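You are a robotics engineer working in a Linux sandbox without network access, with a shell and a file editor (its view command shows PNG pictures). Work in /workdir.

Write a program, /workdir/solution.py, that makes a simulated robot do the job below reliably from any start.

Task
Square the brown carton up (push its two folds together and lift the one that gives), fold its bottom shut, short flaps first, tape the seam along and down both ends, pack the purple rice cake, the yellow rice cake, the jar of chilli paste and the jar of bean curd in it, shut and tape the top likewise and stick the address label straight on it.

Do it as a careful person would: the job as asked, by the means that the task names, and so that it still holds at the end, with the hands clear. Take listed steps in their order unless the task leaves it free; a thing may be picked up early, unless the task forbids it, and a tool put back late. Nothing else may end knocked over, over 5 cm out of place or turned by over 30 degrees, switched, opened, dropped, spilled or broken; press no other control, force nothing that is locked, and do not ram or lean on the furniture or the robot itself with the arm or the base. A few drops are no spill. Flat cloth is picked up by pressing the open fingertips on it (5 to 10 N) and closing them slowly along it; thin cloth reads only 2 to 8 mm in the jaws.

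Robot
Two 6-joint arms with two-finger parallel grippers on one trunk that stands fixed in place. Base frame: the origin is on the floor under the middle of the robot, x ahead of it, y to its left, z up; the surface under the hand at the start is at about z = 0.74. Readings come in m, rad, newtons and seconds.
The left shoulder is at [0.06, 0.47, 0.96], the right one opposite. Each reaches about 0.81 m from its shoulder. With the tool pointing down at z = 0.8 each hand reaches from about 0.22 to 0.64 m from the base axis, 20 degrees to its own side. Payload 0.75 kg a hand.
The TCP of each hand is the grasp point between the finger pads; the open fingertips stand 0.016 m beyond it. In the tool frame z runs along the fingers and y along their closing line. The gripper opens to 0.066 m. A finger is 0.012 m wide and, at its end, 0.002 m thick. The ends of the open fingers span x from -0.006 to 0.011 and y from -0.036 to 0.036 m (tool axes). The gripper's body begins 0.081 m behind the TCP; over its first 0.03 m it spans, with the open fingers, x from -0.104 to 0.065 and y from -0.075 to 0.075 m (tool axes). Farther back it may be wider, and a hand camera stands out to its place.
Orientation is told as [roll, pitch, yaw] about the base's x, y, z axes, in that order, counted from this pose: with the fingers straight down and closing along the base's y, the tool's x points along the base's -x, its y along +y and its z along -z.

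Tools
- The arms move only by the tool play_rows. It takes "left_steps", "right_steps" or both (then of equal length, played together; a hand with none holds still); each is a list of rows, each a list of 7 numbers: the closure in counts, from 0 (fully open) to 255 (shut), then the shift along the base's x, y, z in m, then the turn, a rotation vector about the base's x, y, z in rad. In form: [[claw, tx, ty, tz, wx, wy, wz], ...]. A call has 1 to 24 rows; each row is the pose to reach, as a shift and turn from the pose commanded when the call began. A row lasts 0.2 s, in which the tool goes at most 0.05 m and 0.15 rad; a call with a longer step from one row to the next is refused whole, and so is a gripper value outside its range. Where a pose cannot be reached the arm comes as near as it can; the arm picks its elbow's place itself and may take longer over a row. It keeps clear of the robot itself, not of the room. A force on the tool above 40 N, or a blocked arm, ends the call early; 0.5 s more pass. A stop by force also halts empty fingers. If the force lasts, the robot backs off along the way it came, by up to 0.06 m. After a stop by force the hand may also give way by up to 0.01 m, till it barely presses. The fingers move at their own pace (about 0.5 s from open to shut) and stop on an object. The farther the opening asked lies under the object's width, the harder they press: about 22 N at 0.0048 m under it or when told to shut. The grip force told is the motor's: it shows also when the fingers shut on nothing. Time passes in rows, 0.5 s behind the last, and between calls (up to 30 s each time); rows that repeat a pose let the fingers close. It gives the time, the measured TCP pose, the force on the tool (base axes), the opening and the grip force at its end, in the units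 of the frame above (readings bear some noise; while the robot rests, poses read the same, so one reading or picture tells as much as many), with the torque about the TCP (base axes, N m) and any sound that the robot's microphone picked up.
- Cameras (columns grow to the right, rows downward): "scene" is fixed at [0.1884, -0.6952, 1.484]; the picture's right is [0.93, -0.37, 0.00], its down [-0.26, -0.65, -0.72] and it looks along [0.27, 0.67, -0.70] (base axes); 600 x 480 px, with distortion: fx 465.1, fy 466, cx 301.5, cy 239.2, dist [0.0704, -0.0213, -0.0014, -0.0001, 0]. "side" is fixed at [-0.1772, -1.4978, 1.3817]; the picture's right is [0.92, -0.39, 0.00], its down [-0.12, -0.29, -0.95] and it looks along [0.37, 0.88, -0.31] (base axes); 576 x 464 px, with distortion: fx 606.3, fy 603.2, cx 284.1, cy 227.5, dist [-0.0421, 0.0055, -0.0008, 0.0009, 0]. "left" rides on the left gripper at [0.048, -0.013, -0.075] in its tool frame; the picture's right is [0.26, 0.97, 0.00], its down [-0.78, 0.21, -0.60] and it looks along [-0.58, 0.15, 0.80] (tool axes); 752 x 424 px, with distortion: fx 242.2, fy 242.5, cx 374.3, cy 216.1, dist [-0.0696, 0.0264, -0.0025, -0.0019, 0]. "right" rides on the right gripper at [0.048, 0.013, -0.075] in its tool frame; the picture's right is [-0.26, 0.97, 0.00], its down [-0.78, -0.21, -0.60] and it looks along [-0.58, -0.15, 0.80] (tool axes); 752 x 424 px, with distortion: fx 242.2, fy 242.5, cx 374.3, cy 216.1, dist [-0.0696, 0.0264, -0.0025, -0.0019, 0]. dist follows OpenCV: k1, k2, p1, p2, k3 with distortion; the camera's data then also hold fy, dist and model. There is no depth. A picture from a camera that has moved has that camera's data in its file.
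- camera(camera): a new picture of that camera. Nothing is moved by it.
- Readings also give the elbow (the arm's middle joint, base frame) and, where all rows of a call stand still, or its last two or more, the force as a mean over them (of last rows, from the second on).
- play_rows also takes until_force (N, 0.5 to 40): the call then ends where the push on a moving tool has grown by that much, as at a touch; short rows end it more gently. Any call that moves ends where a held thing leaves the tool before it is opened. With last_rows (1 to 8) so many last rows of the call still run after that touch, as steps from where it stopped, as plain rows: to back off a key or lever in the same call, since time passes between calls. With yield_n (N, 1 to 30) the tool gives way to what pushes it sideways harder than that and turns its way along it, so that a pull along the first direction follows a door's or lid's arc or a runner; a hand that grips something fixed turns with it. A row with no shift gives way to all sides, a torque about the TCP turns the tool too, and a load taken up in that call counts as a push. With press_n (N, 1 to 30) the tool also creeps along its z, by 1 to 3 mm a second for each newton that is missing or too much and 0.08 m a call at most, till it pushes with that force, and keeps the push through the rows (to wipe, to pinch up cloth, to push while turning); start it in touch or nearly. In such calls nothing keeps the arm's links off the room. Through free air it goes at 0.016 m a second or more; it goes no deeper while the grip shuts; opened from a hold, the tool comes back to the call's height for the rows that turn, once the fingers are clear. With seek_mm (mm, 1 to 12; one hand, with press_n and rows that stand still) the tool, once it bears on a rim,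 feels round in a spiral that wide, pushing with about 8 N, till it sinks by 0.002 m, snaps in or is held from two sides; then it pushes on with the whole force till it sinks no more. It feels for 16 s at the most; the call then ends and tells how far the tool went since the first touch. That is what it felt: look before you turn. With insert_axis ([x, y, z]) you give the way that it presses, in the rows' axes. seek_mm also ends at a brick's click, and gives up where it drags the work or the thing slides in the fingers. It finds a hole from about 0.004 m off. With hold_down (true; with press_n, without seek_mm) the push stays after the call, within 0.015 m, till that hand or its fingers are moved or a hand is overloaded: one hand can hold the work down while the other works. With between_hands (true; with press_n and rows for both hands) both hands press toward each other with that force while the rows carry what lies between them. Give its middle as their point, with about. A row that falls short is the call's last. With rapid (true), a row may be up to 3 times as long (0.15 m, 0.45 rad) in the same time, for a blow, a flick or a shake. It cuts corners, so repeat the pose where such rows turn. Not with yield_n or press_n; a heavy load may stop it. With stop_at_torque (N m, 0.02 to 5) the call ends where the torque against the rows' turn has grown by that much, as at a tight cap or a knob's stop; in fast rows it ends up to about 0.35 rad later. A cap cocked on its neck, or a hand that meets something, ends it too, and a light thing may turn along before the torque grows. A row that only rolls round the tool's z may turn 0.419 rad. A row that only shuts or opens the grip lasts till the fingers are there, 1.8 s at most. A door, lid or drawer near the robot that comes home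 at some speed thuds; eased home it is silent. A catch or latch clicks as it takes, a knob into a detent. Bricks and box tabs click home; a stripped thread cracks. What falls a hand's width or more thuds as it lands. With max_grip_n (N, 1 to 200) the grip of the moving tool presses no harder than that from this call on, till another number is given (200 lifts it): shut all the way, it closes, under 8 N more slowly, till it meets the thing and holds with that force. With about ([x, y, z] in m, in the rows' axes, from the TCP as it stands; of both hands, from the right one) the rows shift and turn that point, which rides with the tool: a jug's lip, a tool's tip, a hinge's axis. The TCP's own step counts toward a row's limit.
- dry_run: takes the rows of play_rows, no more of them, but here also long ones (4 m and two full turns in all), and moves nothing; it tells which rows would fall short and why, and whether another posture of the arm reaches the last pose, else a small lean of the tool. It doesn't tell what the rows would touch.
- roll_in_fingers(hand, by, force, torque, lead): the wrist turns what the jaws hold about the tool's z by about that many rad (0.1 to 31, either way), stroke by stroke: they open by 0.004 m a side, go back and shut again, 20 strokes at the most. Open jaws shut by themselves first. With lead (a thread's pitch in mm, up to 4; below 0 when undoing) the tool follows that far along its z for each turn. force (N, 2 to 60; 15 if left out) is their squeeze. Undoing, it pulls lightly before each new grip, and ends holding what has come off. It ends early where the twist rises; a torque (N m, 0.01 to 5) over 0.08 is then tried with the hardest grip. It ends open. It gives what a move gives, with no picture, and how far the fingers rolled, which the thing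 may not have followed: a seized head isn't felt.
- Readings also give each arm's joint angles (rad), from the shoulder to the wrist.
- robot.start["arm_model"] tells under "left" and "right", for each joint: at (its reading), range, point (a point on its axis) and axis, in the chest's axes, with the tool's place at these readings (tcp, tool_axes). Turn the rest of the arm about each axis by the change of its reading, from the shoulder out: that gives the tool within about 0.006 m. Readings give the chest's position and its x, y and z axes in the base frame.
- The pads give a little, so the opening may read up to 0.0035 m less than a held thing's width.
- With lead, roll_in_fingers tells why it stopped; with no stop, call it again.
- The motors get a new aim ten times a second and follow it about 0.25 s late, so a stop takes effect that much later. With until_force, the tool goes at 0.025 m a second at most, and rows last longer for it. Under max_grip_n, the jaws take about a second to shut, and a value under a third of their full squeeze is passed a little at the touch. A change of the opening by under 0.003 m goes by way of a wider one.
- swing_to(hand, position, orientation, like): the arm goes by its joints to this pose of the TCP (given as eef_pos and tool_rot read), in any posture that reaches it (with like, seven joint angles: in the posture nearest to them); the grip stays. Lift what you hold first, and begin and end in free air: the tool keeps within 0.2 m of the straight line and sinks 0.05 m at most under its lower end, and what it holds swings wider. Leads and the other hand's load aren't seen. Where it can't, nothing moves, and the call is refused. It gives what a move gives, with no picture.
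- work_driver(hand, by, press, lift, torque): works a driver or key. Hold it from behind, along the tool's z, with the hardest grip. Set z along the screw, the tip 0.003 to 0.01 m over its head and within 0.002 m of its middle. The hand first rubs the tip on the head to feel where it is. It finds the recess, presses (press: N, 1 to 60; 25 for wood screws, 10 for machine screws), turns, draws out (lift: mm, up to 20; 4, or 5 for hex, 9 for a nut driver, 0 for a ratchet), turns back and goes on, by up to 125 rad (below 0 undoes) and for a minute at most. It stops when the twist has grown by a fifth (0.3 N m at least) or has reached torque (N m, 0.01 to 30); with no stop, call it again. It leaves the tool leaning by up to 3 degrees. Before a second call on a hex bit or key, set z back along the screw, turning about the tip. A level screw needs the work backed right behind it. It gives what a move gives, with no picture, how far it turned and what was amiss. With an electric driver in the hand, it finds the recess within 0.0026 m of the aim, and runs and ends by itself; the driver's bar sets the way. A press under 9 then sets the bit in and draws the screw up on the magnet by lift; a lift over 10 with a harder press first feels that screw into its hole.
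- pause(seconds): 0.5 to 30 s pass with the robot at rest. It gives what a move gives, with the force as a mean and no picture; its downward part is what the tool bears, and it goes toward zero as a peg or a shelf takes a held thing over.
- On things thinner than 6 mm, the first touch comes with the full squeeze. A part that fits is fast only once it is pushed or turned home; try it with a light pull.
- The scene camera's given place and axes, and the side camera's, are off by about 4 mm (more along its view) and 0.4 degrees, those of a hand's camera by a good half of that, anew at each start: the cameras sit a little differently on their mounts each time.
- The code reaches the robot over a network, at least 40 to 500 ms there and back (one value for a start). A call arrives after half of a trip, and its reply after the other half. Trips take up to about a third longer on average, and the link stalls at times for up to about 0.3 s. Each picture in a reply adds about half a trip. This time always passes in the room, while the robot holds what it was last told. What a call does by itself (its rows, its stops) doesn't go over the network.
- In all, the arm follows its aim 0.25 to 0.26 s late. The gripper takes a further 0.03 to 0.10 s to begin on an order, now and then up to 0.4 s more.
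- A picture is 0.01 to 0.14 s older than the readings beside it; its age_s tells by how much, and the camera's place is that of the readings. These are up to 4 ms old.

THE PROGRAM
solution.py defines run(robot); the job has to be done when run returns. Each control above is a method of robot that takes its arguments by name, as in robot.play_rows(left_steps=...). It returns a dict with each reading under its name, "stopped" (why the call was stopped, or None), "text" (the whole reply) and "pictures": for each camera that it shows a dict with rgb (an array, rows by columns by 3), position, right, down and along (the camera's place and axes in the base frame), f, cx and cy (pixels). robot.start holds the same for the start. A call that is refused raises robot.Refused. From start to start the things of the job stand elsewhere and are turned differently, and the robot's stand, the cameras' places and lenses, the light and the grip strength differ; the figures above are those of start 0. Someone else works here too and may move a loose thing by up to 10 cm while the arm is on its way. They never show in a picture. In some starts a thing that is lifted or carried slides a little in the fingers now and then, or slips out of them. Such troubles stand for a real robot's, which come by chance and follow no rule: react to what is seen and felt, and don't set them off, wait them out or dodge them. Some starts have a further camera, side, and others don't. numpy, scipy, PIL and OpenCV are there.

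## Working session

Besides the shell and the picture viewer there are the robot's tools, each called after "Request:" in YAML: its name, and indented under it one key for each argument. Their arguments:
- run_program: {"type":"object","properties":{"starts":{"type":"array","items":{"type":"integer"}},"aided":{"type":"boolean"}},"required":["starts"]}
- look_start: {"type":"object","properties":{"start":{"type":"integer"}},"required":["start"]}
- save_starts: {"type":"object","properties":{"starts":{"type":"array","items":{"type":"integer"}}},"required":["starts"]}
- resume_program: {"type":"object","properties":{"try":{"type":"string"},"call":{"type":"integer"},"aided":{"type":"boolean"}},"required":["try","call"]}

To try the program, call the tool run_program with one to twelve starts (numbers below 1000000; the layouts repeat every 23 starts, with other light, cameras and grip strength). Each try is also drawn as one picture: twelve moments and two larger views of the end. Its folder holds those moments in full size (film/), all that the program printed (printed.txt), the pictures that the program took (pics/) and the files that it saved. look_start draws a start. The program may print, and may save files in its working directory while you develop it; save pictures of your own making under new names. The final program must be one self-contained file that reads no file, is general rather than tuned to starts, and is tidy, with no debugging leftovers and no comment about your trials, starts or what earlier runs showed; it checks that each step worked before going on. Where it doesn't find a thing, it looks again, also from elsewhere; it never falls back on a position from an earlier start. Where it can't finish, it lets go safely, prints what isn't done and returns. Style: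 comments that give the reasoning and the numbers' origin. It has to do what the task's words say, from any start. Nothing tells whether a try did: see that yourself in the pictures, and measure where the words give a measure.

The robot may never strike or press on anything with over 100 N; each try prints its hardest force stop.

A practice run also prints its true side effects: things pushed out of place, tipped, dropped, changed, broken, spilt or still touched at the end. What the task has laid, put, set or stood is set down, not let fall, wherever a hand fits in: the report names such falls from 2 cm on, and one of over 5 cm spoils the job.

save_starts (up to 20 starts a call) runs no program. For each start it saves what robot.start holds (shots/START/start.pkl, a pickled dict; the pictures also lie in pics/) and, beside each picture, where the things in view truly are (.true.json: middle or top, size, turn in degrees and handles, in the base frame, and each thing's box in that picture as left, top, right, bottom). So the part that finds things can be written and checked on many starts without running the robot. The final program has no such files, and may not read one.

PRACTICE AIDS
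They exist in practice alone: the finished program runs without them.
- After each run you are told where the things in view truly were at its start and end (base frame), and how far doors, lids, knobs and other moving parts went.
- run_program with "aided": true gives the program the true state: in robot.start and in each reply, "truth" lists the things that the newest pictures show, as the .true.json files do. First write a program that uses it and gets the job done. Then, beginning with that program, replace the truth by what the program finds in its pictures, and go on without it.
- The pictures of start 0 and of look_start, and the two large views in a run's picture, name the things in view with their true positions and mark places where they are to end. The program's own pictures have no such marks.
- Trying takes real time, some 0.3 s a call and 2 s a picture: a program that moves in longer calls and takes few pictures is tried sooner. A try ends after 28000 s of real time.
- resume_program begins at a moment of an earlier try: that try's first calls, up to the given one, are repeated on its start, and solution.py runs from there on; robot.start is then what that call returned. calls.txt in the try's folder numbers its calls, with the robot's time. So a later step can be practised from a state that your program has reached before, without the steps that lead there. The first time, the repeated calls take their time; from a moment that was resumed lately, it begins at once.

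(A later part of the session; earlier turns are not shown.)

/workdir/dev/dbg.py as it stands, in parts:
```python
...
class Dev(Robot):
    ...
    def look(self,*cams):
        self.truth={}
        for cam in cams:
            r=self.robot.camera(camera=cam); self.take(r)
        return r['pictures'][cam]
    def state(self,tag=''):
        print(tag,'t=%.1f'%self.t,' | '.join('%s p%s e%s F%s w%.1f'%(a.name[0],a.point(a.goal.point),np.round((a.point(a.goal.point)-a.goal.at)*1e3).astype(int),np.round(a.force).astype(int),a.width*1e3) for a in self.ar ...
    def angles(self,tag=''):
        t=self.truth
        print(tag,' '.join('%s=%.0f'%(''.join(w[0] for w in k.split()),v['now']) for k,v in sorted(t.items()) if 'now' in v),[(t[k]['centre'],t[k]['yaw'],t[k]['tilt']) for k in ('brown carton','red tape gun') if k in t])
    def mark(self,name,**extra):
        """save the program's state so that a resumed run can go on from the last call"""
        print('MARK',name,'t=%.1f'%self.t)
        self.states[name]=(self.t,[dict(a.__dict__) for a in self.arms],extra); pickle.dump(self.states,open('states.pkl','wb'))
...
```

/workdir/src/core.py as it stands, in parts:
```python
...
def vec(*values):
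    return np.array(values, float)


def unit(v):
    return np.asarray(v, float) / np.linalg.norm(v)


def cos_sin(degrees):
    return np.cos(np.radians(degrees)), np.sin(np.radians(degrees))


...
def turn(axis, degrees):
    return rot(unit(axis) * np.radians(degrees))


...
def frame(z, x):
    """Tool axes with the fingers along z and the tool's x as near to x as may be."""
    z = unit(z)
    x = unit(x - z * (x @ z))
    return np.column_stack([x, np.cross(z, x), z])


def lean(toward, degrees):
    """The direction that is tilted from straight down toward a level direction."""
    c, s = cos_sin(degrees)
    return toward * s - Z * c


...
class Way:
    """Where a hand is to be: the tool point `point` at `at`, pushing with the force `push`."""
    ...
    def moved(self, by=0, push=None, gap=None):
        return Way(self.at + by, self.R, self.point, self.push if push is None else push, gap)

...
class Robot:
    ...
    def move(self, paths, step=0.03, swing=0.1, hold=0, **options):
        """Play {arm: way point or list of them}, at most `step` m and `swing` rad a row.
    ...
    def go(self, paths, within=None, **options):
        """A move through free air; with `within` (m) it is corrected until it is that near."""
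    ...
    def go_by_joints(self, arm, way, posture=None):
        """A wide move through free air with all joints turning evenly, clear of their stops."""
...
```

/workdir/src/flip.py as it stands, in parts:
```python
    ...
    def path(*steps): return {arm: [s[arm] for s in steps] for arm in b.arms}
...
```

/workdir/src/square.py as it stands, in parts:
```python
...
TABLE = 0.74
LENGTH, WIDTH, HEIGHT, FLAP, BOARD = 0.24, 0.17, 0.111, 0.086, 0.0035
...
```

```bash
cd /workdir; cat src/core.py
```

```text
import cv2
import numpy as np
from scipy.optimize import least_squares
from scipy.spatial.transform import Rotation

# ---------------------------------------------------------------- geometry

X, Y, Z = np.eye(3)
DOWN = np.diag([-1.0, 1.0, -1.0])       # the tool's axes at roll = pitch = yaw = 0


def vec(*values):
    return np.array(values, float)


def unit(v):
    return np.asarray(v, float) / np.linalg.norm(v)


def cos_sin(degrees):
    return np.cos(np.radians(degrees)), np.sin(np.radians(degrees))


def rot(v):
    return Rotation.from_rotvec(v).as_matrix()


def turn(axis, degrees):
    return rot(unit(axis) * np.radians(degrees))


def rotvec(R):
    return Rotation.from_matrix(R).as_rotvec()


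def slerp(R0, R1, t):
    return rot(rotvec(R1 @ R0.T) * t) @ R0


def heading(v):
    return np.degrees(np.arctan2(v[1], v[0]))


def wrap(degrees, period=360):
    return (degrees + period / 2) % period - period / 2


def frame(z, x):
    """Tool axes with the fingers along z and the tool's x as near to x as may be."""
    z = unit(z)
    x = unit(x - z * (x @ z))
    return np.column_stack([x, np.cross(z, x), z])


def lean(toward, degrees):
    """The direction that is tilted from straight down toward a level direction."""
    c, s = cos_sin(degrees)
    return toward * s - Z * c


class Failed(Exception):
    """A step did not work and its retries are used up."""


# ---------------------------------------------------------------- the arms

# Link lengths and joint ranges as robot.start["arm_model"] gives them, without its idle third joint.
UPPER_ARM, FOREARM, HAND = vec(0.05955, 0, 0.3), 0.3, 0.1998
JOINT_LOW = vec(-3.054, -1.815, 0.035, -3.054, -1.833, -3.054)
JOINT_HIGH = vec(3.054, 1.222, 3.107, 3.054, 2.199, 3.054)
# Each joint is a spring (N m/rad) with a dead band from friction (rad), and sags under the weight
# (N) of the hand, the forearm and the upper arm: fitted to the joint readings under known loads.
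STIFFNESS = vec(78, 265, 227, 55, 95, 20)
DEAD_BAND = vec(0.0038, 0.0105, 0.0095, 0.0035, 0.0033, 0.005)
LINK_WEIGHTS = vec(2.2, 8.0, 13.0)
FINGERTIP = vec(0, 0, 0.016)            # tool frame
FULL_OPENING = 0.066


class Way:
    """Where a hand is to be: the tool point `point` at `at`, pushing with the force `push`."""

    def __init__(self, at, R, point=(0, 0, 0), push=(0, 0, 0), gap=None):
        self.R, self.point, self.push, self.gap = R, vec(*point), vec(*push), gap
        self.p = at - R @ self.point

    @property
    def at(self):
        return self.p + self.R @ self.point

    def moved(self, by=0, push=None, gap=None):
        return Way(self.at + by, self.R, self.point, self.push if push is None else push, gap)

    def toward(self, other, t):
        """The way point at the fraction t; the tool turns about the other's tool point."""
        start = self.p + self.R @ other.point
        return Way(start + (other.at - start) * t, slerp(self.R, other.R, t), other.point,
                   self.push + (other.push - self.push) * t, other.gap)


class Arm:
    """One arm's readings, its kinematics and what it must be told to stand at a way point."""

    def __init__(self, name, start):
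        self.name = name
        self.side = 1.0 if name == "left" else -1.0
        self.shoulder = vec(0.06, 0.47 * self.side, 0.96)
        self.load = (0.0, np.zeros(3))          # weight of what is held, and its tool point
        self.bias = np.zeros(6)                 # what the spring model misses, learnt on the way
        self.read(start)
        self.gap = FULL_OPENING
        self.rebase()
        # At rest the arm already hangs below its command by the sag.
        self.command = self.fk(self.q + self.sag(self.q, self.goal))[:2]
        self.slack, self.adrift = np.zeros(6), False

    def read(self, reply):
        self.p = vec(*reply[self.name + "_eef_pos"])
        self.R = Rotation.from_euler("xyz", reply[self.name + "_tool_rot"]).as_matrix() @ DOWN
        self.force = vec(*reply[self.name + "_wrist_force"])
        self.torque = vec(*reply[self.name + "_wrist_torque"])
        self.width = reply[self.name + "_grip_width"]
        joints = np.delete(reply[self.name + "_joint angles"], 2)
        self.q = self.nearest(self.p, self.R, joints, margin=-0.1)
        if self.q is None or np.abs(self.q - joints).max() > 0.05:
            self.q = joints

    def rebase(self):
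        """After a stop the command lies near the measured pose; the next free move tells how near."""
        self.command, self.adrift = (self.p, self.R), True
        self.goal, self.q_goal = Way(self.p, self.R), self.q
        self.slack = np.clip(-self.sag(self.q, self.goal), -DEAD_BAND, DEAD_BAND)

    def point(self, local):
        return self.p + self.R @ local

    def here(self, point=(0, 0, 0), push=(0, 0, 0)):
        return Way(self.point(vec(*point)), self.R, point, push)

    def fk(self, q):
        """TCP, tool axes, the joints' places and the joints' axes."""
        s = -self.side
        R0 = rot(Z * s * q[0])
        R1 = R0 @ rot(Y * q[1])
        R2 = R1 @ rot(Y * q[2])
        R3 = R2 @ rot(Z * s * q[3])
        R = R3 @ rot(Y * q[4]) @ rot(Z * s * q[5])
        elbow = self.shoulder + R1 @ UPPER_ARM
        wrist = elbow + R2[:, 2] * FOREARM
        places = np.array([self.shoulder, self.shoulder, elbow, wrist, wrist, wrist])
        axes = np.array([Z * s, R0[:, 1], R0[:, 1], R2[:, 2] * s, R3[:, 1], R[:, 2] * s])
        return wrist + R[:, 2] * HAND, R, places, axes

    def ik(self, p, R, margin=0.0):
        """The postures (elbow up, wrist bent either way) that reach the pose."""
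        s = -self.side
        w = p - R[:, 2] * HAND - self.shoulder
        upper, offset = np.linalg.norm(UPPER_ARM), np.arctan2(UPPER_ARM[0], UPPER_ARM[2])
        c = (w @ w - upper ** 2 - FOREARM ** 2) / (2 * upper * FOREARM)
        if abs(c) > 1:
            return []
        bend, swing = np.arccos(c), np.arctan2(w[1], w[0])
        q1 = np.arctan2(np.hypot(w[0], w[1]), w[2]) - offset - np.arctan2(
            FOREARM * np.sin(bend), upper + FOREARM * c)
        M = (rot(Z * swing) @ rot(Y * (q1 + bend + offset))).T @ R
        postures = [vec(s * swing, q1, bend + offset, s * np.arctan2(k * M[1, 2], k * M[0, 2]),
                        k * np.arccos(np.clip(M[2, 2], -1, 1)), s * np.arctan2(k * M[2, 1], -k * M[2, 0]))
                    for k in (1, -1)]
        return [q for q in postures if np.all(q > JOINT_LOW + margin) and np.all(q < JOINT_HIGH - margin)]

    def nearest(self, p, R, like, margin=0.0):
        return min(self.ik(p, R, margin), key=lambda q: np.abs(q - like).sum(), default=None)

    def sag(self, q, way):
        """How far the joints give under the arm's weight, the load and the push."""
        p, R, places, axes = self.fk(q)

        def torques(force, at):
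            return np.einsum("ij,ij->i", np.cross(axes, at - places), force[None])

        hand, fore, upper = LINK_WEIGHTS
        moment = torques(Z * hand, p) + torques(way.push, p + R @ way.point)
        moment += torques(Z * self.load[0], p + R @ self.load[1])
        moment[:3] += torques(Z * (fore - hand), places[3])[:3]
        moment[:2] += torques(Z * (upper - fore), places[2])[:2]
        return moment / STIFFNESS

    def plan(self, ways):
        """For each way point its posture, the friction's state and the pose to command."""
        q, slack, plan = self.q_goal, self.slack, []
        for way in ways:
            new = self.nearest(way.p, way.R, q)
            # Near a straight wrist joints 4 and 6 may swing against each other; elsewhere a jump
            # means that a joint has run out of its range.
            if new is None or np.abs(new - q).max() > (0.7 if abs(q[4]) > 0.3 else 2.0):
                raise Failed("the %s hand cannot reach %s" % (self.name, np.round(way.p, 3)))
            slack = np.clip(slack + 4 * (new - q), -DEAD_BAND, DEAD_BAND)
            q = new
            plan.append((way, q, slack, self.fk(q + slack + self.bias + self.sag(q, way))[:2]))
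        return plan


class Robot:
    """Moves both arms through way points, with the joints' give and friction allowed for."""

    def __init__(self, robot):
        self.robot = robot
        self.left, self.right = Arm("left", robot.start), Arm("right", robot.start)
        self.arms = (self.left, self.right)

    def read(self, reply):
        for arm in self.arms:
            arm.read(reply)

    def move(self, paths, step=0.03, swing=0.1, hold=0, **options):
        """Play {arm: way point or list of them}, at most `step` m and `swing` rad a row.

        Returns False where the robot stopped the move."""
        paths = {arm: [path] if isinstance(path, Way) else path for arm, path in paths.items()}
        ways = {arm: [arm.goal] for arm in paths}
        for targets in zip(*paths.values()):
            pairs = [(ways[arm][-1], target) for arm, target in zip(paths, targets)]
            count = int(np.ceil(max(max(np.linalg.norm(b.p - a.p) / step, np.linalg.norm(rotvec(b.R @ a.R.T)) / swing,
                                        np.linalg.norm(b.push - a.push) / 5, 1) for a, b in pairs)))
            for arm, (a, b) in zip(paths, pairs):
                ways[arm] += [a.toward(b, k / count) for k in range(1, count + 1)]
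        plans = {arm: arm.plan(ways[arm][1:] + ways[arm][-1:] * hold) for arm in paths}
        rows = self.split_long_rows(plans)
        calls = -(-len(rows) // 24)
        for part in np.array_split(np.arange(len(rows)), calls):
            steps = {arm.name + "_steps": [] for arm in paths}
            for k in part:
                for arm, (way, _, _, (p, R)) in zip(paths, rows[k]):
                    arm.gap = arm.gap if way.gap is None else way.gap
                    steps[arm.name + "_steps"].append([float(value) for value in (
                        255 * (1 - arm.gap / FULL_OPENING), *(p - arm.command[0]), *rotvec(R @ arm.command[1].T))])
            reply = self.robot.play_rows(**steps, **options)
            self.read(reply)
            for arm, row in zip(paths, rows[part[-1]]):
                arm.goal, arm.q_goal, arm.slack, arm.command = row
            if reply["stopped"] or "as far as the arm can" in reply["text"]:
                for arm in self.arms if reply["stopped"] else paths:
                    arm.rebase()
                self.report(reply)
                return False
        return True

    def report(self, reply):
        pass

    @staticmethod
    def split_long_rows(plans):
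        """Rows for all arms, with further ones put in where the commands lie too far apart."""
        rows, before = [], [arm.command for arm in plans]
        for row in zip(*plans.values()):
            count = int(np.ceil(max(max(np.linalg.norm(p - p0) / 0.048, np.linalg.norm(rotvec(R @ R0.T)) / 0.145, 1)
                                    for (p0, R0), (_, _, _, (p, R)) in zip(before, row))))
            for t in np.arange(1, count + 1) / count:
                rows.append([(*state, (p0 + (p - p0) * t, slerp(R0, R, t)))
                             for (p0, R0), (*state, (p, R)) in zip(before, row)])
            before = [entry[3] for entry in row]
        return rows

    def go(self, paths, within=None, **options):
        """A move through free air; with `within` (m) it is corrected until it is that near."""
        if not self.move(paths, **options):
            raise Failed("a hand met something on its way")
        for arm in paths:
            if arm.adrift:
                p, R = arm.command
                arm.command, arm.adrift = (p + arm.p - arm.goal.p, arm.R @ arm.goal.R.T @ R), False
                self.move({arm: arm.goal})
        for _ in range(3 if within else 0):
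            off = [arm for arm in paths if np.linalg.norm(arm.point(arm.goal.point) - arm.goal.at) > within]
            if not off:
                break
            for arm in off:
                error = arm.q_goal - arm.q
                if abs(arm.q[4]) < 0.3:
                    error[[3, 5]] = 0
                # A joint that stopped short needs a longer lead; one that overshot leads the other way.
                short = error * arm.slack > 0
                arm.bias = np.clip(arm.bias + error * np.where(short, 1.0, 0.5), -0.02, 0.02)
                arm.q_goal = arm.q_goal - error
            self.move({arm: arm.goal for arm in off})

    def grip(self, arm, gap, **options):
        self.move({arm: arm.goal.moved(gap=gap)}, hold=2, **options)

    def go_by_joints(self, arm, way, posture=None):
        """A wide move through free air with all joints turning evenly, clear of their stops."""
        end = arm.nearest(way.p, way.R, arm.q if posture is None else posture)
        if end is None:
            raise Failed("the %s hand cannot reach %s" % (arm.name, np.round(way.p, 3)))
        count = int(np.abs(end - arm.q_goal).max() / 0.15) + 1
        between = [Way(*arm.fk(arm.q_goal + (end - arm.q_goal) * k / count)[:2], gap=way.gap) for k in range(1, count)]
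        self.go({arm: between + [way]}, step=0.04, swing=0.13)

    def touch(self, directions, reach, stride=0.003, lag=0.004):
        """Feel forward, {arm: direction}, until each hand stays `lag` behind its way point.

        The hands end resting where they touched. Returns the arms that felt nothing."""
        free = dict(directions)
        for _ in range(int(reach / stride)):
            self.move({arm: arm.goal.moved(d * stride) for arm, d in free.items()})
            for arm, d in list(free.items()):
                behind = (arm.goal.at - arm.point(arm.goal.point)) @ d
                if behind > lag:
                    self.move({arm: arm.goal.moved(-d * behind, push=arm.goal.push + d)})
                    del free[arm]
            if not free:
                break
        return list(free)
```

```bash
cd /workdir; cat src/square.py src/flip.py dev/dbg.py; cat solution.py; cat dev/res.sh dev/last.sh dev/pr.sh dev/m.py
```

```text
from core import *
TABLE = 0.74
LENGTH, WIDTH, HEIGHT, FLAP, BOARD = 0.24, 0.17, 0.111, 0.086, 0.0035
CORNER = vec(-0.006, 0, 0.016)

def crack(b, L, u, rise=0.0055):
    left, right = b.arms
    Rf = L + u * (LENGTH + WIDTH)
    RL, RR = frame(lean(u, 12), -u), frame(lean(-u, 15), u)
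    b.go({left: [Way(L - u * 0.012 + Z * h, RL, CORNER, gap=0.03) for h in (0.1, 0.01)],
          right: [Way(Rf + u * 0.012 + Z * h, RR, CORNER, gap=0.03) for h in (0.1, 0.01)]})
    b.touch({left: -Z, right: -Z}, 0.03); b.state('table')
    z0 = right.point(CORNER)[2]
    b.go({right: Way(right.goal.at * vec(1, 1, 0) + Z * (z0 + rise), RR, CORNER)}, within=0.001); b.state('raised')
    b.move({left: left.goal.moved(push=-Z * 3)})
    for _ in range(15):
        b.move({left: left.goal.moved(u * 0.003), right: right.goal.moved(-u * 0.003)})
        lag = (left.goal.at - left.point(CORNER) + right.point(CORNER) - right.goal.at) @ u
        if right.force @ u > 4 and lag > 0.01: break
    b.state('closed')
    A, B = left.point(CORNER), right.point(CORNER)
    span = np.linalg.norm(A - B); print('span', span, B[2] - z0)
    for F, h in ((7, 0), (9, 0.02), (14, 0.035), (19, 0.045)):
        b.move({left: Way(A, RL, CORNER, u * F - Z * 4), right: Way(B + Z * h - u * h * h / 0.5, RR, CORNER, -u * F)}, step=0.01)
        b.state(F); print(np.linalg.norm(left.point(CORNER) - right.point(CORNER)) - span)
    return A, B

HEEL = vec(0.006, 0, 0.016)

def raise_up(b, A, B, u):
    left, right = b.arms
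    RR = right.goal.R
    heel = left.point(HEEL) + Z * 0.001
    pivot = B - u * WIDTH - Z * 0.006

    def stop(theta, slide):
        tilt = np.interp(theta, [40, 80], [12, 50])
        back = 0.012 * (cos_sin(12)[0] - cos_sin(tilt)[0])
        return Way(heel + u * (slide + back), frame(lean(u, tilt), -u), HEEL, u * 4)

    def fold(theta, slide, hold, drive=1.5):
        c, s = cos_sin(theta); radial, along = u * c + Z * s, Z * c - u * s
        return Way(pivot + u * slide + radial * WIDTH, RR, CORNER, along * drive - radial * hold)

    for theta, slide in ((28, 0), (40, 0.0), (48, 0.04), (56, 0.08), (66, 0.10), (76, 0.10), (88, 0.10)):
        b.move({left: stop(theta, slide), right: fold(theta, slide, 4)}, step=0.01); b.state(theta)
    b.look('side'); b.angles()
    slide = (left.point(HEEL) - left.goal.at) @ u + 0.10
    b.move({right: fold(92, slide, 7)})
    b.go({left: [left.goal.moved(-u * 0.02 + Z * 0.01, push=Z * 0), left.goal.moved(-u * 0.07 + Z * 0.08, push=Z * 0),
                 Way(left.goal.at - u * 0.19 + Z * 0.17, frame(lean(u, 40), -u), HEEL)]})
    b.move({right: [fold(theta, slide, hold) for theta, hold in ((100, 7), (110, 5), (120, 4), (128, 3), (132, 2.5))]}, step=0.01)
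    b.state(132)
    b.touch({right: -Z}, 0.03); b.state('limit')
    b.look('side'); b.angles('over')
    pivot = right.point(CORNER) - u * slide - (u * cos_sin(135)[0] + Z * cos_sin(135)[1]) * WIDTH
    print('pivot', pivot + u * slide)
    b.move({right: [fold(theta, slide, 2, 0.5) for theta in (125, 115, 105, 95, 89)]}, step=0.01); b.state(89)
    b.go({right: right.goal.moved(Z * 0.03 + u * 0.01, push=Z * 0)})
    b.look('side'); b.angles('released')
    return (pivot + u * (slide - LENGTH / 2)) * vec(1, 1, 0) + Z * TABLE
from square import *

def clamp_axes(arm, u, roll, slope=42):
    c, s = cos_sin(roll)
    n = -Z * c - np.cross(Z, u) * s
    c, s = cos_sin(slope)
    return frame(u * arm.side * c + n * s, -n)

def tip_over(b, centre, u, extents, end, end_u, first=-50, force=8, gaps=(0.01, 0.01)):
    """centre: of the grip; extents: how far the carton reaches from the grip: down, ahead (which comes to lie down)"""
    below, ahead = extents
    def ways(at, u, roll, out, force):
        return {arm: Way(at - u * arm.side * (LENGTH / 2 + BOARD + out), clamp_axes(arm, u, roll), HEEL, u * arm.side * force, gap) for arm, gap in zip(b.arms, gaps)}
    def path(*steps): return {arm: [s[arm] for s in steps] for arm in b.arms}
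    for arm, way in ways(centre + Z * 0.09, u, first, 0.06, 0).items():
        b.go_by_joints(arm, way)
    b.go(path(ways(centre, u, first, 0.025, 0), ways(centre, u, first, 0.012, 0)), within=0.002); b.state('near')
    out = 0.003
    for _ in range(2):
        b.move(ways(centre, u, first, out, force), step=0.005); b.state('clamped')
        out = ((b.right.point(HEEL) - b.left.point(HEEL)) @ u - LENGTH) / 2 - BOARD; print('out', out)
    steps = []
    for t in np.linspace(0, 1, 13):
        c, s = cos_sin(90 * t)
        at = (centre + (end - centre) * t) * vec(1, 1, 0) + Z * (TABLE + below * c + ahead * s + 0.015 * min(1, 4 * t + 0.3))
        steps.append(ways(at, unit(u + (end_u - u) * t), first + 90 * t, out, force))
    down = end * vec(1, 1, 0) + Z * (TABLE + ahead)
    for i, j in ((0, 4), (4, 7), (7, 10), (10, 13)):
        b.move(path(*steps[i:j]), step=0.03, swing=0.145); b.state(j); b.look('side'); b.angles()
    b.move(path(ways(down, end_u, first + 90, out, force), ways(down, end_u, first + 90, out, 3), ways(down, end_u, first + 90, out, 0), ways(down, end_u, first + 90, 0.03, 0)), step=0.02, swing=0.145)
    b.state('done'); b.look('side'); b.angles()
"""development helpers: Robot with truth and printing"""
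import sys; sys.path.insert(0,'/workdir/src')
from core import *
import pickle, os
np.set_printoptions(precision=3, suppress=True, linewidth=200)
class Dev(Robot):
    def __init__(self, robot):
        self.truth={}; self.t=0
        resumed='left_eef_pos' not in robot.start or robot.start['time']>0
        if 'left_eef_pos' not in robot.start:
            robot.start=dict(robot.pause(seconds=0.5))
        Robot.__init__(self, robot); self.take(robot.start); self.t=robot.start['time']
        if resumed: self.restore()
        else: self.states={}
    def take(self,r):
        for t in r.get('truth') or []: self.truth[t['name'].replace('brown carton ','')]=t
    def read(self,r): Robot.read(self,r); self.t=r['time']; self.text=r['text']
    def report(self,r): print('   !',r['time'],(r['stopped'] or 'short')[:70])
    def look(self,*cams):
        self.truth={}
        for cam in cams:
            r=self.robot.camera(camera=cam); self.take(r)
        return r['pictures'][cam]
    def state(self,tag=''):
        print(tag,'t=%.1f'%self.t,' | '.join('%s p%s e%s F%s w%.1f'%(a.name[0],a.point(a.goal.point),np.round((a.point(a.goal.point)-a.goal.at)*1e3).astype(int),np.round(a.force).astype(int),a.width*1e3) for a in self.arms))
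    def angles(self,tag=''):
        t=self.truth
        print(tag,' '.join('%s=%.0f'%(''.join(w[0] for w in k.split()),v['now']) for k,v in sorted(t.items()) if 'now' in v),[(t[k]['centre'],t[k]['yaw'],t[k]['tilt']) for k in ('brown carton','red tape gun') if k in t])
    def mark(self,name,**extra):
        """save the program's state so that a resumed run can go on from the last call"""
        print('MARK',name,'t=%.1f'%self.t)
        self.states[name]=(self.t,[dict(a.__dict__) for a in self.arms],extra); pickle.dump(self.states,open('states.pkl','wb'))
    def restore(self):
        run,name=open('/workdir/dev/resume.txt').read().split()[:2]
        self.states=pickle.load(open('/workdir/%s/states.pkl'%run,'rb')); t,arms,self.extra=self.states[name]
        for a,d in zip(self.arms,arms): a.__dict__.update(d)
import sys; sys.path.insert(0,'/workdir/dev')
from dbg import *
from flip import *
def run(robot):
    b=Dev(robot); b.look('scene','side')
    c=b.truth['brown carton']; u=turn(Z,c['yaw'])@X; v=np.cross(Z,u)
    for a in b.arms: a.adrift=True
    b.go({b.right: b.right.goal.moved(Z*0.03+u*0.03), b.left:b.left.goal.moved(Z*0.01)})
    centre=vec(*c['centre'][:2],0.8285)-v*0.035; first=0
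    def ways(at, out, force):
        return {arm: Way(at - u * arm.side * (LENGTH / 2 + BOARD + out), clamp_axes(arm, u, first), vec(0.011,0,0.016), u * arm.side * force, 0.0) for arm in b.arms}
    for arm, way in ways(centre + Z * 0.09, 0.06, 0).items(): b.go_by_joints(arm, way)
    b.go(ways(centre, 0.015, 0), within=0.002)
    b.move(ways(centre, 0.0, 8), step=0.005)
    def rep(tag):
        b.look('left','right','side'); t=b.truth; print(tag,'t%.1f'%b.t,t['right wall']['centre'],t['left wall']['centre'],t['right wall']['now'],t.get('brown carton',{}).get('tilt'),b.left.point(b.left.goal.point),b.right.point(b.right.goal.point),b.right.force.round())
    rep('clamped')
    end=vec(0.37,-0.08,0.74)
    for t,h in ((0.3,0.06),(0.6,0.10),(1,0.125)):
        b.move(ways((centre+(end-centre)*t)*vec(1,1,0)+Z*(0.8285+h), 0.0, 8), step=0.03); rep(h)
    b.move(ways(end+Z*0.175,0,8),step=0.01); rep('down')
    b.move(ways(end+Z*0.175,0.03,0),step=0.01); rep('free'); b.mark('upside')
#!/bin/bash
# res.sh RUNNUMBER MARK -> writes resume.txt, prints the call to resume from
d=$(cd /workdir; ls -d runs/$1_* | head -1); echo "$d $2" > /workdir/dev/resume.txt
python3 - <<P
import sys,pickle; sys.path.insert(0,'/workdir/src')
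t=pickle.load(open('/workdir/$d/states.pkl','rb'))['$2'][0]
c=[l.split() for l in open('/workdir/$d/calls.txt') if l[0].isdigit()]
c=[l for l in c if l[3]!='camera']
print('$d', min(c,key=lambda l:abs(float(l[1])-t))[:4], t)
P
#!/bin/bash
# usage: last.sh N [montage args]  -> montage of the last N pictures of the newest run
d=$(ls -d /workdir/runs/* | sort -t/ -k4 -n | tail -1); n=$1; shift
/workdir/dev/m.py -g 0.75 "$@" $(ls $d/pics/*.png | sort -V | grep -v '/000_' | tail -$n)
#!/bin/bash
d=$(ls -d /workdir/runs/* | sort -t/ -k4 -n | tail -1); echo $d; cut -c1-${1:-220} $d/printed.txt
#!/usr/bin/env python3
"""montage: m.py [-c cols] [-s scale] [-r] [-k x0,y0,x1,y1] files... -> pics/t.png"""
import sys, os, argparse
from PIL import Image, ImageDraw
ap=argparse.ArgumentParser(); ap.add_argument('-c',type=int,default=2); ap.add_argument('-s',type=float,default=1); ap.add_argument('-r',action='store_true'); ap.add_argument('-k'); ap.add_argument('-g',type=float,default=1); ap.add_argument('-o',default='/workdir/pics/t.png'); ap.add_argument('f',nargs='+')
a=ap.parse_args()
ims=[]
for f in a.f:
    im=Image.open(f).convert('RGB')
    if a.k: im=im.crop(tuple(int(x) for x in a.k.split(',')))
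    if a.r and ('left' in f or 'right' in f): im=im.rotate(180)
    if a.g!=1: im=im.point(lambda v:int(255*(v/255)**a.g))
    im=im.resize((int(im.width*a.s),int(im.height*a.s)),Image.LANCZOS)
    ImageDraw.Draw(im).text((3,3),os.path.basename(f)[:-4],fill=(255,255,0)); ims.append(im)
w=max(i.width for i in ims); h=max(i.height for i in ims); c=min(a.c,len(ims)); r=-(-len(ims)//c)
W=Image.new('RGB',(w*c,h*r))
for k,im in enumerate(ims): W.paste(im,((k%c)*w,(k//c)*h))
W.save(a.o); print(W.size)
```

```bash
cd /workdir; ls shots/16/pics; ls start0/pics; dev/m.py -c 2 -s 1.2 shots/16/pics/*scene.png shots/16/pics/*side.png; cat shots/16/pics/*scene.true.json | head -c 3500
```

```text
000_left.json
000_left.png
000_left.true.json
000_right.json
000_right.png
000_right.true.json
000_scene.json
000_scene.png
000_scene.true.json
000_side.json
000_side.png
000_side.true.json
000_left.json
000_left.png
000_right.json
000_right.png
000_scene.json
000_scene.png
000_side.json
000_side.png
(1440, 576)
{"time_s": 0.0, "things": [{"name": "brown carton", "centre": [0.41, -0.015, 0.742], "size": [0.24, 0.111, 0.004], "yaw": -90.0, "tilt": 0, "foot_top_z": [0.74, 0.743]}, {"name": "purple rice cake", "centre": [0.335, 0.185, 0.758], "size": [0.05, 0.123, 0.036], "yaw": -87.0, "tilt": 0, "foot_top_z": [0.74, 0.776], "box": [193, 213, 219, 243]}, {"name": "brown carton inside", "top": [0.36, -0.015, 0.828], "size": [0.228, 0.158], "yaw": -90.0}, {"name": "yellow rice cake", "centre": [0.302, 0.298, 0.758], "size": [0.05, 0.123, 0.036], "yaw": -35.0, "tilt": 0, "foot_top_z": [0.74, 0.776], "box": [172, 171, 204, 217]}, {"name": "jar of chilli paste", "centre": [0.42, 0.278, 0.769], "size": [0.052, 0.052, 0.058], "yaw": 174.0, "tilt": 0, "foot_top_z": [0.74, 0.798]}, {"name": "jar of bean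 curd", "centre": [0.616, 0.156, 0.769], "size": [0.052, 0.052, 0.058], "yaw": 180.0, "tilt": 0, "foot_top_z": [0.74, 0.798], "box": [328, 164, 352, 197]}, {"name": "address label", "centre": [0.515, 0.285, 0.815], "size": [0.076, 0.114, 0.0], "yaw": -90.0, "tilt": 0, "foot_top_z": [0.814, 0.816], "box": [269, 127, 303, 157]}, {"name": "brown carton left bottom flap", "centre": [0.315, 0.02, 0.749], "handles": [[0.28, -0.007, 0.75]], "moves": "turns", "axis": [0.0, -1.0, 0.03], "pivot": [0.358, 0.02, 0.749], "now": 0.0, "shut_open": [90.0, 0.0], "box": [246, 259, 285, 323]}, {"name": "brown carton front bottom flap", "centre": [0.311, -0.015, 0.742], "handles": [[0.276, 0.024, 0.742]], "moves": "turns", "axis": [0.0, 1.0, 0.0], "pivot": [0.354, -0.015, 0.742], "now": 0.0, "shut_open": [90.0, 0.0], "box": [258, 311, 283, 325]}, {"name": "brown carton left wall", "centre": [0.41, 0.02, 0.749], "moves": "turns", "axis": [-1.0, 0.0, 0.0], "pivot": [0.41, -0.065, 0.75], "now": 2.0, "shut_open": [90.0, 0.0], "box": [254, 240, 331, 311]}, {"name": "brown carton back bottom flap", "centre": [0.311, -0.185, 0.752], "handles": [[0.276, -0.224, 0.752]], "moves": "turns", "axis": [0.0, -1.0, 0.0], "pivot": [0.354, -0.185, 0.752], "now": 0.0, "shut_open": [90.0, 0.0], "box": [259, 313, 349, 451]}, {"name": "brown carton back wall", "centre": [0.41, -0.185, 0.752], "moves": "turns", "axis": [-1.0, 0.0, 0.0], "pivot": [0.41, -0.305, 0.75], "now": 178.0, "shut_open": [90.0, 0.0], "box": [283, 286, 406, 427]}, {"name": "brown carton left top flap", "centre": [0.505, 0.02, 0.749], "handles": [[0.54, 0.02, 0.749]], "moves": "turns", "axis": [0.0, 1.0, -0.03], "pivot": [0.462, 0.02, 0.749], "now": 0.0, "shut_open": [90.0, 0.0], "box": [296, 214, 366, 287]}, {"name": "brown carton front top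 flap", "centre": [0.509, -0.015, 0.742], "handles": [[0.544, -0.015, 0.742]], "moves": "turns", "axis": [0.0, -1.0, 0.0], "pivot": [0.466, -0.015, 0.742], "now": 0.0, "shut_open": [90.0, 0.0], "box": [326, 215, 368, 287]}, {"name": "brown carton right bottom flap", "centre": [0.315, -0.22, 0.745], "handles": [[0.28, -0.193, 0.744]], "moves": "turns", "axis": [0.0, 1.0, -0.03], "pivot": [0.358, -0.22, 0.745], "now": -0.0, "shut_open": [90.0, 0.0], "box": [306, 424, 349, 450]}, {"name": "brown carton right wall", "centre": [0.41, -0.22, 0.745], "moves": "turns", "axis": [-1.0, 0.0, 0.0], "pivot": [0.41, -0.135, 0.743], "now": 2.0, "shut_open": [90.0, 0.0], "box": [352, 396, 402, 426]}]}
```

View /workdir/pics/t.png

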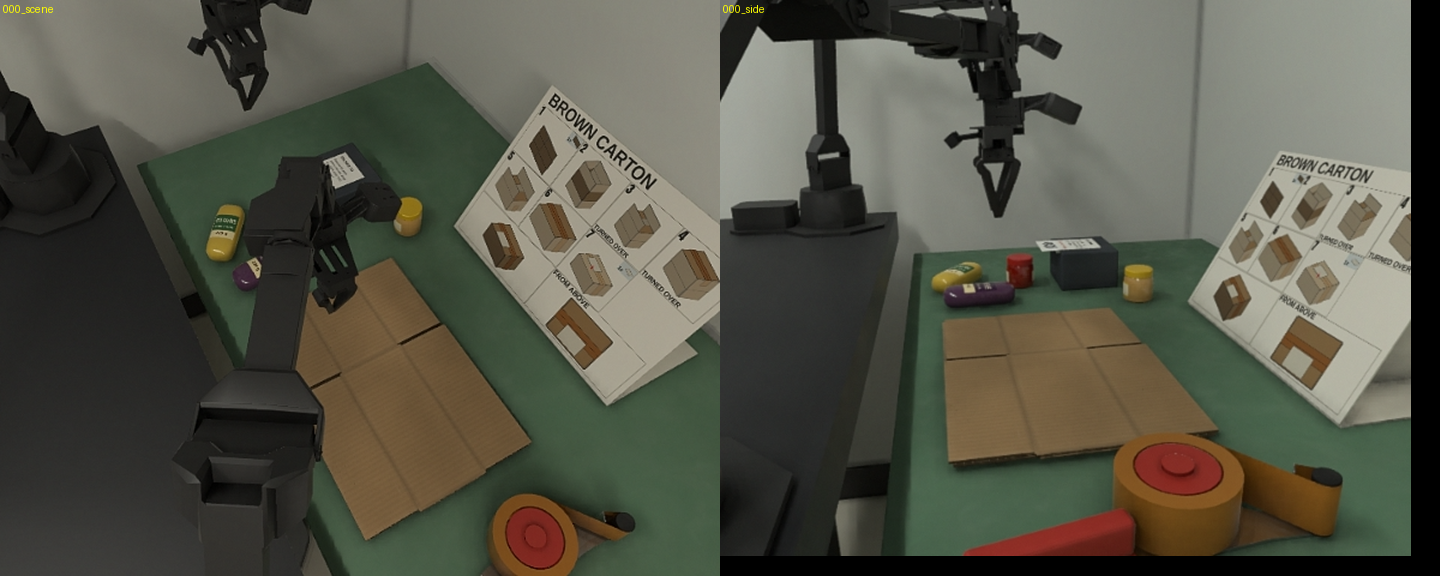

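```bash
cd /workdir; cat > solution.py <<'E'
import sys; sys.path.insert(0,'/workdir/dev')
from dbg import *
from square import *
def run(robot):
    b=Dev(robot); b.look('scene','side')
    c=b.truth['brown carton']; u=turn(Z,c['yaw'])@X; v=np.cross(Z,u); b.angles()
    for a in b.arms: a.adrift=True
    b.go({b.right: b.right.goal.moved(Z*0.03+u*0.03), b.left:b.left.goal.moved(Z*0.01)})
    hp=0.095
    grip=vec(*c['centre'][:2],TABLE+hp)-v*(0.138-0.016)
    def ways(at,u,pitch,gap=None,back=0):
        v=np.cross(Z,u); R=frame(lean(v,pitch),-v)
        return {a: Way(at-u*a.side*LENGTH/2-R[:,2]*back,R,gap=gap) for a in b.arms}
    def rep(tag):
        b.look('side'); b.angles('%s t%.0f'%(tag,b.t)); b.state('   ')
    P=48
    for a,w in ways(grip+Z*0.12-v*0.02,u,P,0.04,0.04).items(): b.go_by_joints(a,w)
    b.go(ways(grip,u,P,0.04,0.045)); b.go(ways(grip,u,P,0.04),within=0.002); rep('at')
    b.move(ways(grip,u,P,0.0),hold=5,max_grip_n=3); rep('pinched')
    end=vec(0.37,-0.07,TABLE); ue=-Y
    for t,h,p in ((0.1,0.15,48),(0.3,0.22,48),(0.7,0.28,40),(1,0.30,25),(1,0.30,10),(1,0.30,0)):
        b.move(ways((grip+(end-grip)*t)*vec(1,1,0)+Z*(TABLE+h),unit(u+(ue-u)*t),p),step=0.02); rep((h,p))
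    b.mark('hanging')
    b.move(ways(end+Z*(0.263),ue,0),step=0.01); rep('down')
    b.mark('upside')
E
cat dev/resume.txt; dev/res.sh 023 squared
```

```text
runs/023_start16 squared
runs/023_start16 ['49', '80.2', 's', 'play_rows'] 80.2
```

Request:
resume_program:
  try: "023_start16"
  call: 49
  aided: true

```text
start 16: the program crashed; ended at 111 s after 25 calls; force stops 0; side effects: pc carton left bottom is still touched; pc carton right bottom is still touched; picture: runs/034_start16/film.png
truly, at the start (base frame, m): brown carton middle [0.41, -0.015, 0.742], turned -90.0 degrees; purple rice cake middle [0.335, 0.185, 0.758], turned -87.0 degrees; brown carton inside top [0.36, -0.015, 0.828], turned -90.0 degrees; yellow rice cake middle [0.302, 0.298, 0.758], turned -35.0 degrees; jar of chilli paste middle [0.42, 0.278, 0.769], turned 174.0 degrees; jar of bean curd middle [0.616, 0.156, 0.769], turned 180.0 degrees; address label middle [0.515, 0.285, 0.815], turned -90.0 degrees; brown carton left bottom flap middle [0.315, 0.02, 0.749], turned to 0.0 degrees (shut 90.0, open 0.0); brown carton front bottom flap middle [0.311, -0.015, 0.742], turned to 0.0 degrees (shut 90.0, open 0.0); brown carton left wall middle [0.41, 0.02, 0.749], turned to 2.0 degrees (shut 90.0, open 0.0); brown carton back bottom flap middle [0.311, -0.185, 0.752], turned to 0.0 degrees (shut 90.0, open 0.0); brown carton back wall middle [0.41, -0.185, 0.752], turned to 178.0 degrees (shut 90.0, open 0.0); brown carton left top flap middle [0.505, 0.02, 0.749], turned to 0.0 degrees (shut 90.0, open 0.0); brown carton front top flap middle [0.509, -0.015, 0.742], turned to 0.0 degrees (shut 90.0, open 0.0); brown carton right bottom flap middle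 [0.315, -0.22, 0.745], turned to -0.0 degrees (shut 90.0, open 0.0); brown carton right wall middle [0.41, -0.22, 0.745], turned to 2.0 degrees (shut 90.0, open 0.0)
truly, at the end (base frame, m): brown carton middle [0.283, -0.068, 0.917], turned -92.0 degrees; purple rice cake middle [0.335, 0.185, 0.758], turned -87.0 degrees; brown carton inside top [0.371, -0.071, 0.965], turned -92.0 degrees; yellow rice cake middle [0.302, 0.298, 0.758], turned -35.0 degrees; jar of chilli paste middle [0.42, 0.278, 0.769], turned 174.0 degrees; jar of bean curd middle [0.616, 0.156, 0.769], turned 180.0 degrees; address label middle [0.515, 0.285, 0.815], turned -90.0 degrees; brown carton right bottom flap middle [0.368, -0.192, 1.012], turned to 1.9 degrees (shut 90.0, open 0.0); brown carton left bottom flap middle [0.377, 0.049, 1.008], turned to 1.2 degrees (shut 90.0, open 0.0); brown carton right wall middle [0.365, -0.194, 0.917], turned to 89.2 degrees (shut 90.0, open 0.0); brown carton left wall middle [0.374, 0.049, 0.913], turned to 89.2 degrees (shut 90.0, open 0.0); brown carton back bottom flap middle [0.459, -0.076, 1.012], turned to 0.0 degrees (shut 90.0, open 0.0); brown carton front bottom flap middle [0.286, -0.067, 1.016], turned to 0.5 degrees (shut 90.0, open 0.0); brown carton back wall middle [0.456, -0.077, 0.913], turned to 90.8 degrees (shut 90.0, open 0.0); brown carton right top flap middle [0.363, -0.196, 0.822], turned to 0.0 degrees (shut 90.0, open 0.0); brown carton left top flap middle [0.372, 0.048, 0.818], turned to 0.0 degrees (shut 90.0, open 0.0)
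truly, parts that move: brown carton left bottom flap turns from 90 (shut) to 0 (open) degrees: 0 at the start, 0 to 2.7 on the way, 1.2 at the end; brown carton front bottom flap turns from 90 (shut) to 0 (open) degrees: 0 at the start, 0 to 0.5 on the way, 0.5 at the end; brown carton left wall turns from 90 (shut) to 0 (open) degrees: 2 at the start, 2 to 89.2 on the way, 89.2 at the end; brown carton back bottom flap turns from 90 (shut) to 0 (open) degrees: 0 at the start, 0 to 0 on the way, 0 at the end; brown carton back wall turns from 90 (shut) to 0 (open) degrees: 178 at the start, 90.8 to 178 on the way, 90.8 at the end; brown carton left top flap turns from 90 (shut) to 0 (open) degrees: 0 at the start, 0 to 0 on the way, 0 at the end; brown carton front top flap turns from 90 (shut) to 0 (open) degrees: 0 at the start, 0 to 0 on the way, 0 at the end; brown carton right bottom flap turns from 90 (shut) to 0 (open) degrees: -0 at the start, -0 to 1.9 on the way, 1.9 at the end
.0, 0), ([0.424, -0.427, 0.769], 10.0, 0)]
at t98 bbf=0 btf=0 bw=91 fbf=0 lbf=0 ltf=0 lw=89 rbf=0 rtf=0 rw=89 [([0.436, -0.018, 0.742], -92.0, 0)]
    t=98.5 l p[0.317 0.106 0.837] e[-1  0  2] F[0 2 1] w40.3 | r p[ 0.31  -0.133  0.836] e[0 0 1] F[ 0 -1 -1] w40.0
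pinched t103 bbf=0 btf=0 bw=91 fbf=0 lbf=2 ltf=0 lw=89 rbf=2 rtf=0 rw=89 [([0.441, -0.014, 0.742], -93.0, 0)]
    t=102.8 l p[0.322 0.108 0.836] e[3 2 1] F[0 5 2] w3.1 | r p[ 0.314 -0.136  0.838] e[ 4 -3  3] F[ 0 -3  0] w3.5
(0.15, 48) t105 bbf=0 btf=0 bw=91 fbf=0 lbf=2 ltf=0 lw=89 rbf=2 rtf=0 rw=89 [([0.424, -0.018, 0.772], -93.0, 12)]
    t=104.7 l p[0.326 0.104 0.89 ] e[2 4 0] F[ 0  1 -2] w3.2 | r p[ 0.317 -0.14   0.89 ] e[ 1 -1  0] F[ 0  0 -2] w3.6
(0.22, 48) t106 bbf=0 bw=92 fbf=0 lbf=3 ltf=0 lw=88 rbf=2 rtf=0 rw=88 [([0.395, -0.031, 0.817], -93.0, 31)]
    t=106.2 l p[0.334 0.093 0.957] e[ 0  3 -3] F[ 0  2 -2] w3.1 | r p[ 0.328 -0.151  0.961] e[ 0 -1  1] F[ 0 -2 -2] w3.7
(0.28, 40) t108 bbf=0 bw=91 fbf=0 lbf=2 ltf=0 lw=89 rbf=2 rtf=0 rw=89 [([0.348, -0.052, 0.868], -92.0, 59)]
    t=107.7 l p[0.354 0.069 1.02 ] e[-1  2  0] F[-1  4 -2] w3.1 | r p[ 0.351 -0.174  1.021] e[ 0 -1  1] F[ 0 -1 -3] w3.7
(0.3, 25) t109 bbf=0 bw=91 fbf=0 lbf=2 ltf=0 lw=89 rbf=2 rtf=0 rw=89 [([0.319, -0.069, 0.898], -92.0, 76)]
    t=109.2 l p[0.369 0.052 1.04 ] e[-1  2  0] F[-3  6 -2] w3.3 | r p[ 0.37  -0.19   1.042] e[0 0 2] F[-2 -4 -1] w3.5
(0.3, 10) t111 bbf=0 bw=91 fbf=0 lbf=1 ltf=0 lw=89 rbf=2 rtf=0 rw=89 [([0.283, -0.068, 0.917], -92.0, 91)]
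    t=110.6 l p[0.369 0.051 1.04 ] e[-1  1  0] F[-3  6 -2] w3.5 | r p[ 0.369 -0.19   1.043] e[-1  0  3] F[-2 -4 -2] w3.6
Traceback (most recent call last):
  File "solution.py", line 22, in run
    b.move(ways((grip+(end-grip)*t)*vec(1,1,0)+Z*(TABLE+h),unit(u+(ue-u)*t),p),step=0.02); rep((h,p))
    ~~~~~~^^^^^^^^^^^^^^^^^^^^^^^^^^^^^^^^^^^^^^^^^^^^^^^^^^^^^^^^^^^^^^^^^^^^^^^^^^^^^^^
  File "/workdir/src/core.py", line 227, in move
    plans = {arm: arm.plan(ways[arm][1:] + ways[arm][-1:] * hold) for arm in paths}
                  ~~~~~~~~^^^^^^^^^^^^^^^^^^^^^^^^^^^^^^^^^^^^^^^
  File "/workdir/src/core.py", line 196, in plan
    raise Failed("the %s hand cannot reach %s" % (self.name, np.round(way.p, 3)))
core.Failed: the left hand cannot reach [0.37 0.05 1.04]
```

```bash
cd /workdir
cat > solution.py <<'E'
import sys; sys.path.insert(0,'/workdir/dev')
from dbg import *
from square import *
def run(robot):
    b=Dev(robot); b.look('scene','side')
    c=b.truth['brown carton']; u=turn(Z,c['yaw'])@X; v=np.cross(Z,u); b.angles()
    for a in b.arms: a.adrift=True
    b.go({b.right: b.right.goal.moved(Z*0.03+u*0.03), b.left:b.left.goal.moved(Z*0.01)})
    hp=0.095
    grip=vec(*c['centre'][:2],TABLE+hp)-v*(0.138-0.016)
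    def ways(at,u,pitch,gap=None,back=0):
        v=np.cross(Z,u); R=frame(lean(v,pitch),-v)
        return {a: Way(at-u*a.side*LENGTH/2-R[:,2]*back,R,gap=gap) for a in b.arms}
    def rep(tag):
        b.look('side'); b.angles('%s t%.0f'%(tag,b.t)); b.state('   ')
    def path(*steps): return {arm: [s[arm] for s in steps] for arm in b.arms}
    P=48
    for a,w in ways(grip+Z*0.12-v*0.02,u,P,0.04,0.04).items(): b.go_by_joints(a,w)
    b.go(ways(grip,u,P,0.04,0.045)); b.go(ways(grip,u,P,0.04),within=0.002)
    b.move(ways(grip,u,P,0.0),hold=5,max_grip_n=3)
    end=vec(0.38,-0.08,TABLE); ue=-Y
    b.move(path(*[ways((grip+(end-grip)*t)*vec(1,1,0)+Z*(TABLE+h),unit(u+(ue-u)*t),p) for t,h,p in ((0.1,0.15,48),(0.3,0.22,48),(0.7,0.28,40),(1,0.29,25),(1,0.285,11))]),step=0.02); rep('hang')
    b.move(ways(end+Z*(0.262),ue,11),step=0.01); rep('down')
    b.move(ways(end+Z*(0.262),ue,11,0.03),hold=2,max_grip_n=200); rep('open')
    b.go(ways(end+Z*(0.262),ue,20,0.03,0.05))
    b.look('side'); c=b.truth['brown carton']; u=turn(Z,c['yaw'])@X; v=np.cross(Z,u)
    top=vec(*c['centre'])+v*WIDTH/2+Z*0.0555; print('top',top)
    b.mark('upside',top=top,u=u)
    def short(a,ang,r=0.06):
        i=u*a.side; c,s=cos_sin(ang)
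        return Way(top-Z*0.004-i*LENGTH/2+(i*s+Z*c)*r+(Z*s-i*c)*0.003, frame(lean(i,32),Z), vec(0.005,0,0.016),gap=0.01)
    for a in b.arms: b.go_by_joints(a,short(a,-25).moved(Z*0.06-u*a.side*0.02,gap=0.01))
    b.go({a:short(a,-20) for a in b.arms},within=0.002); rep('ready')
    for e in (45,90,110,125):
        b.move({a:[short(a,t) for t in np.arange({45:-10,90:0,110:40,125:60}[e],e+1,5)] for a in b.arms},step=0.02); rep(('fold',e))
        b.move({a:[short(a,t) for t in np.arange(e,{45:-10,90:0,110:40,125:60}[e]-1,-5)] for a in b.arms},step=0.02); rep('back')
    b.mark('shorts',top=top,u=u)
E
```

```text
(no output)
```

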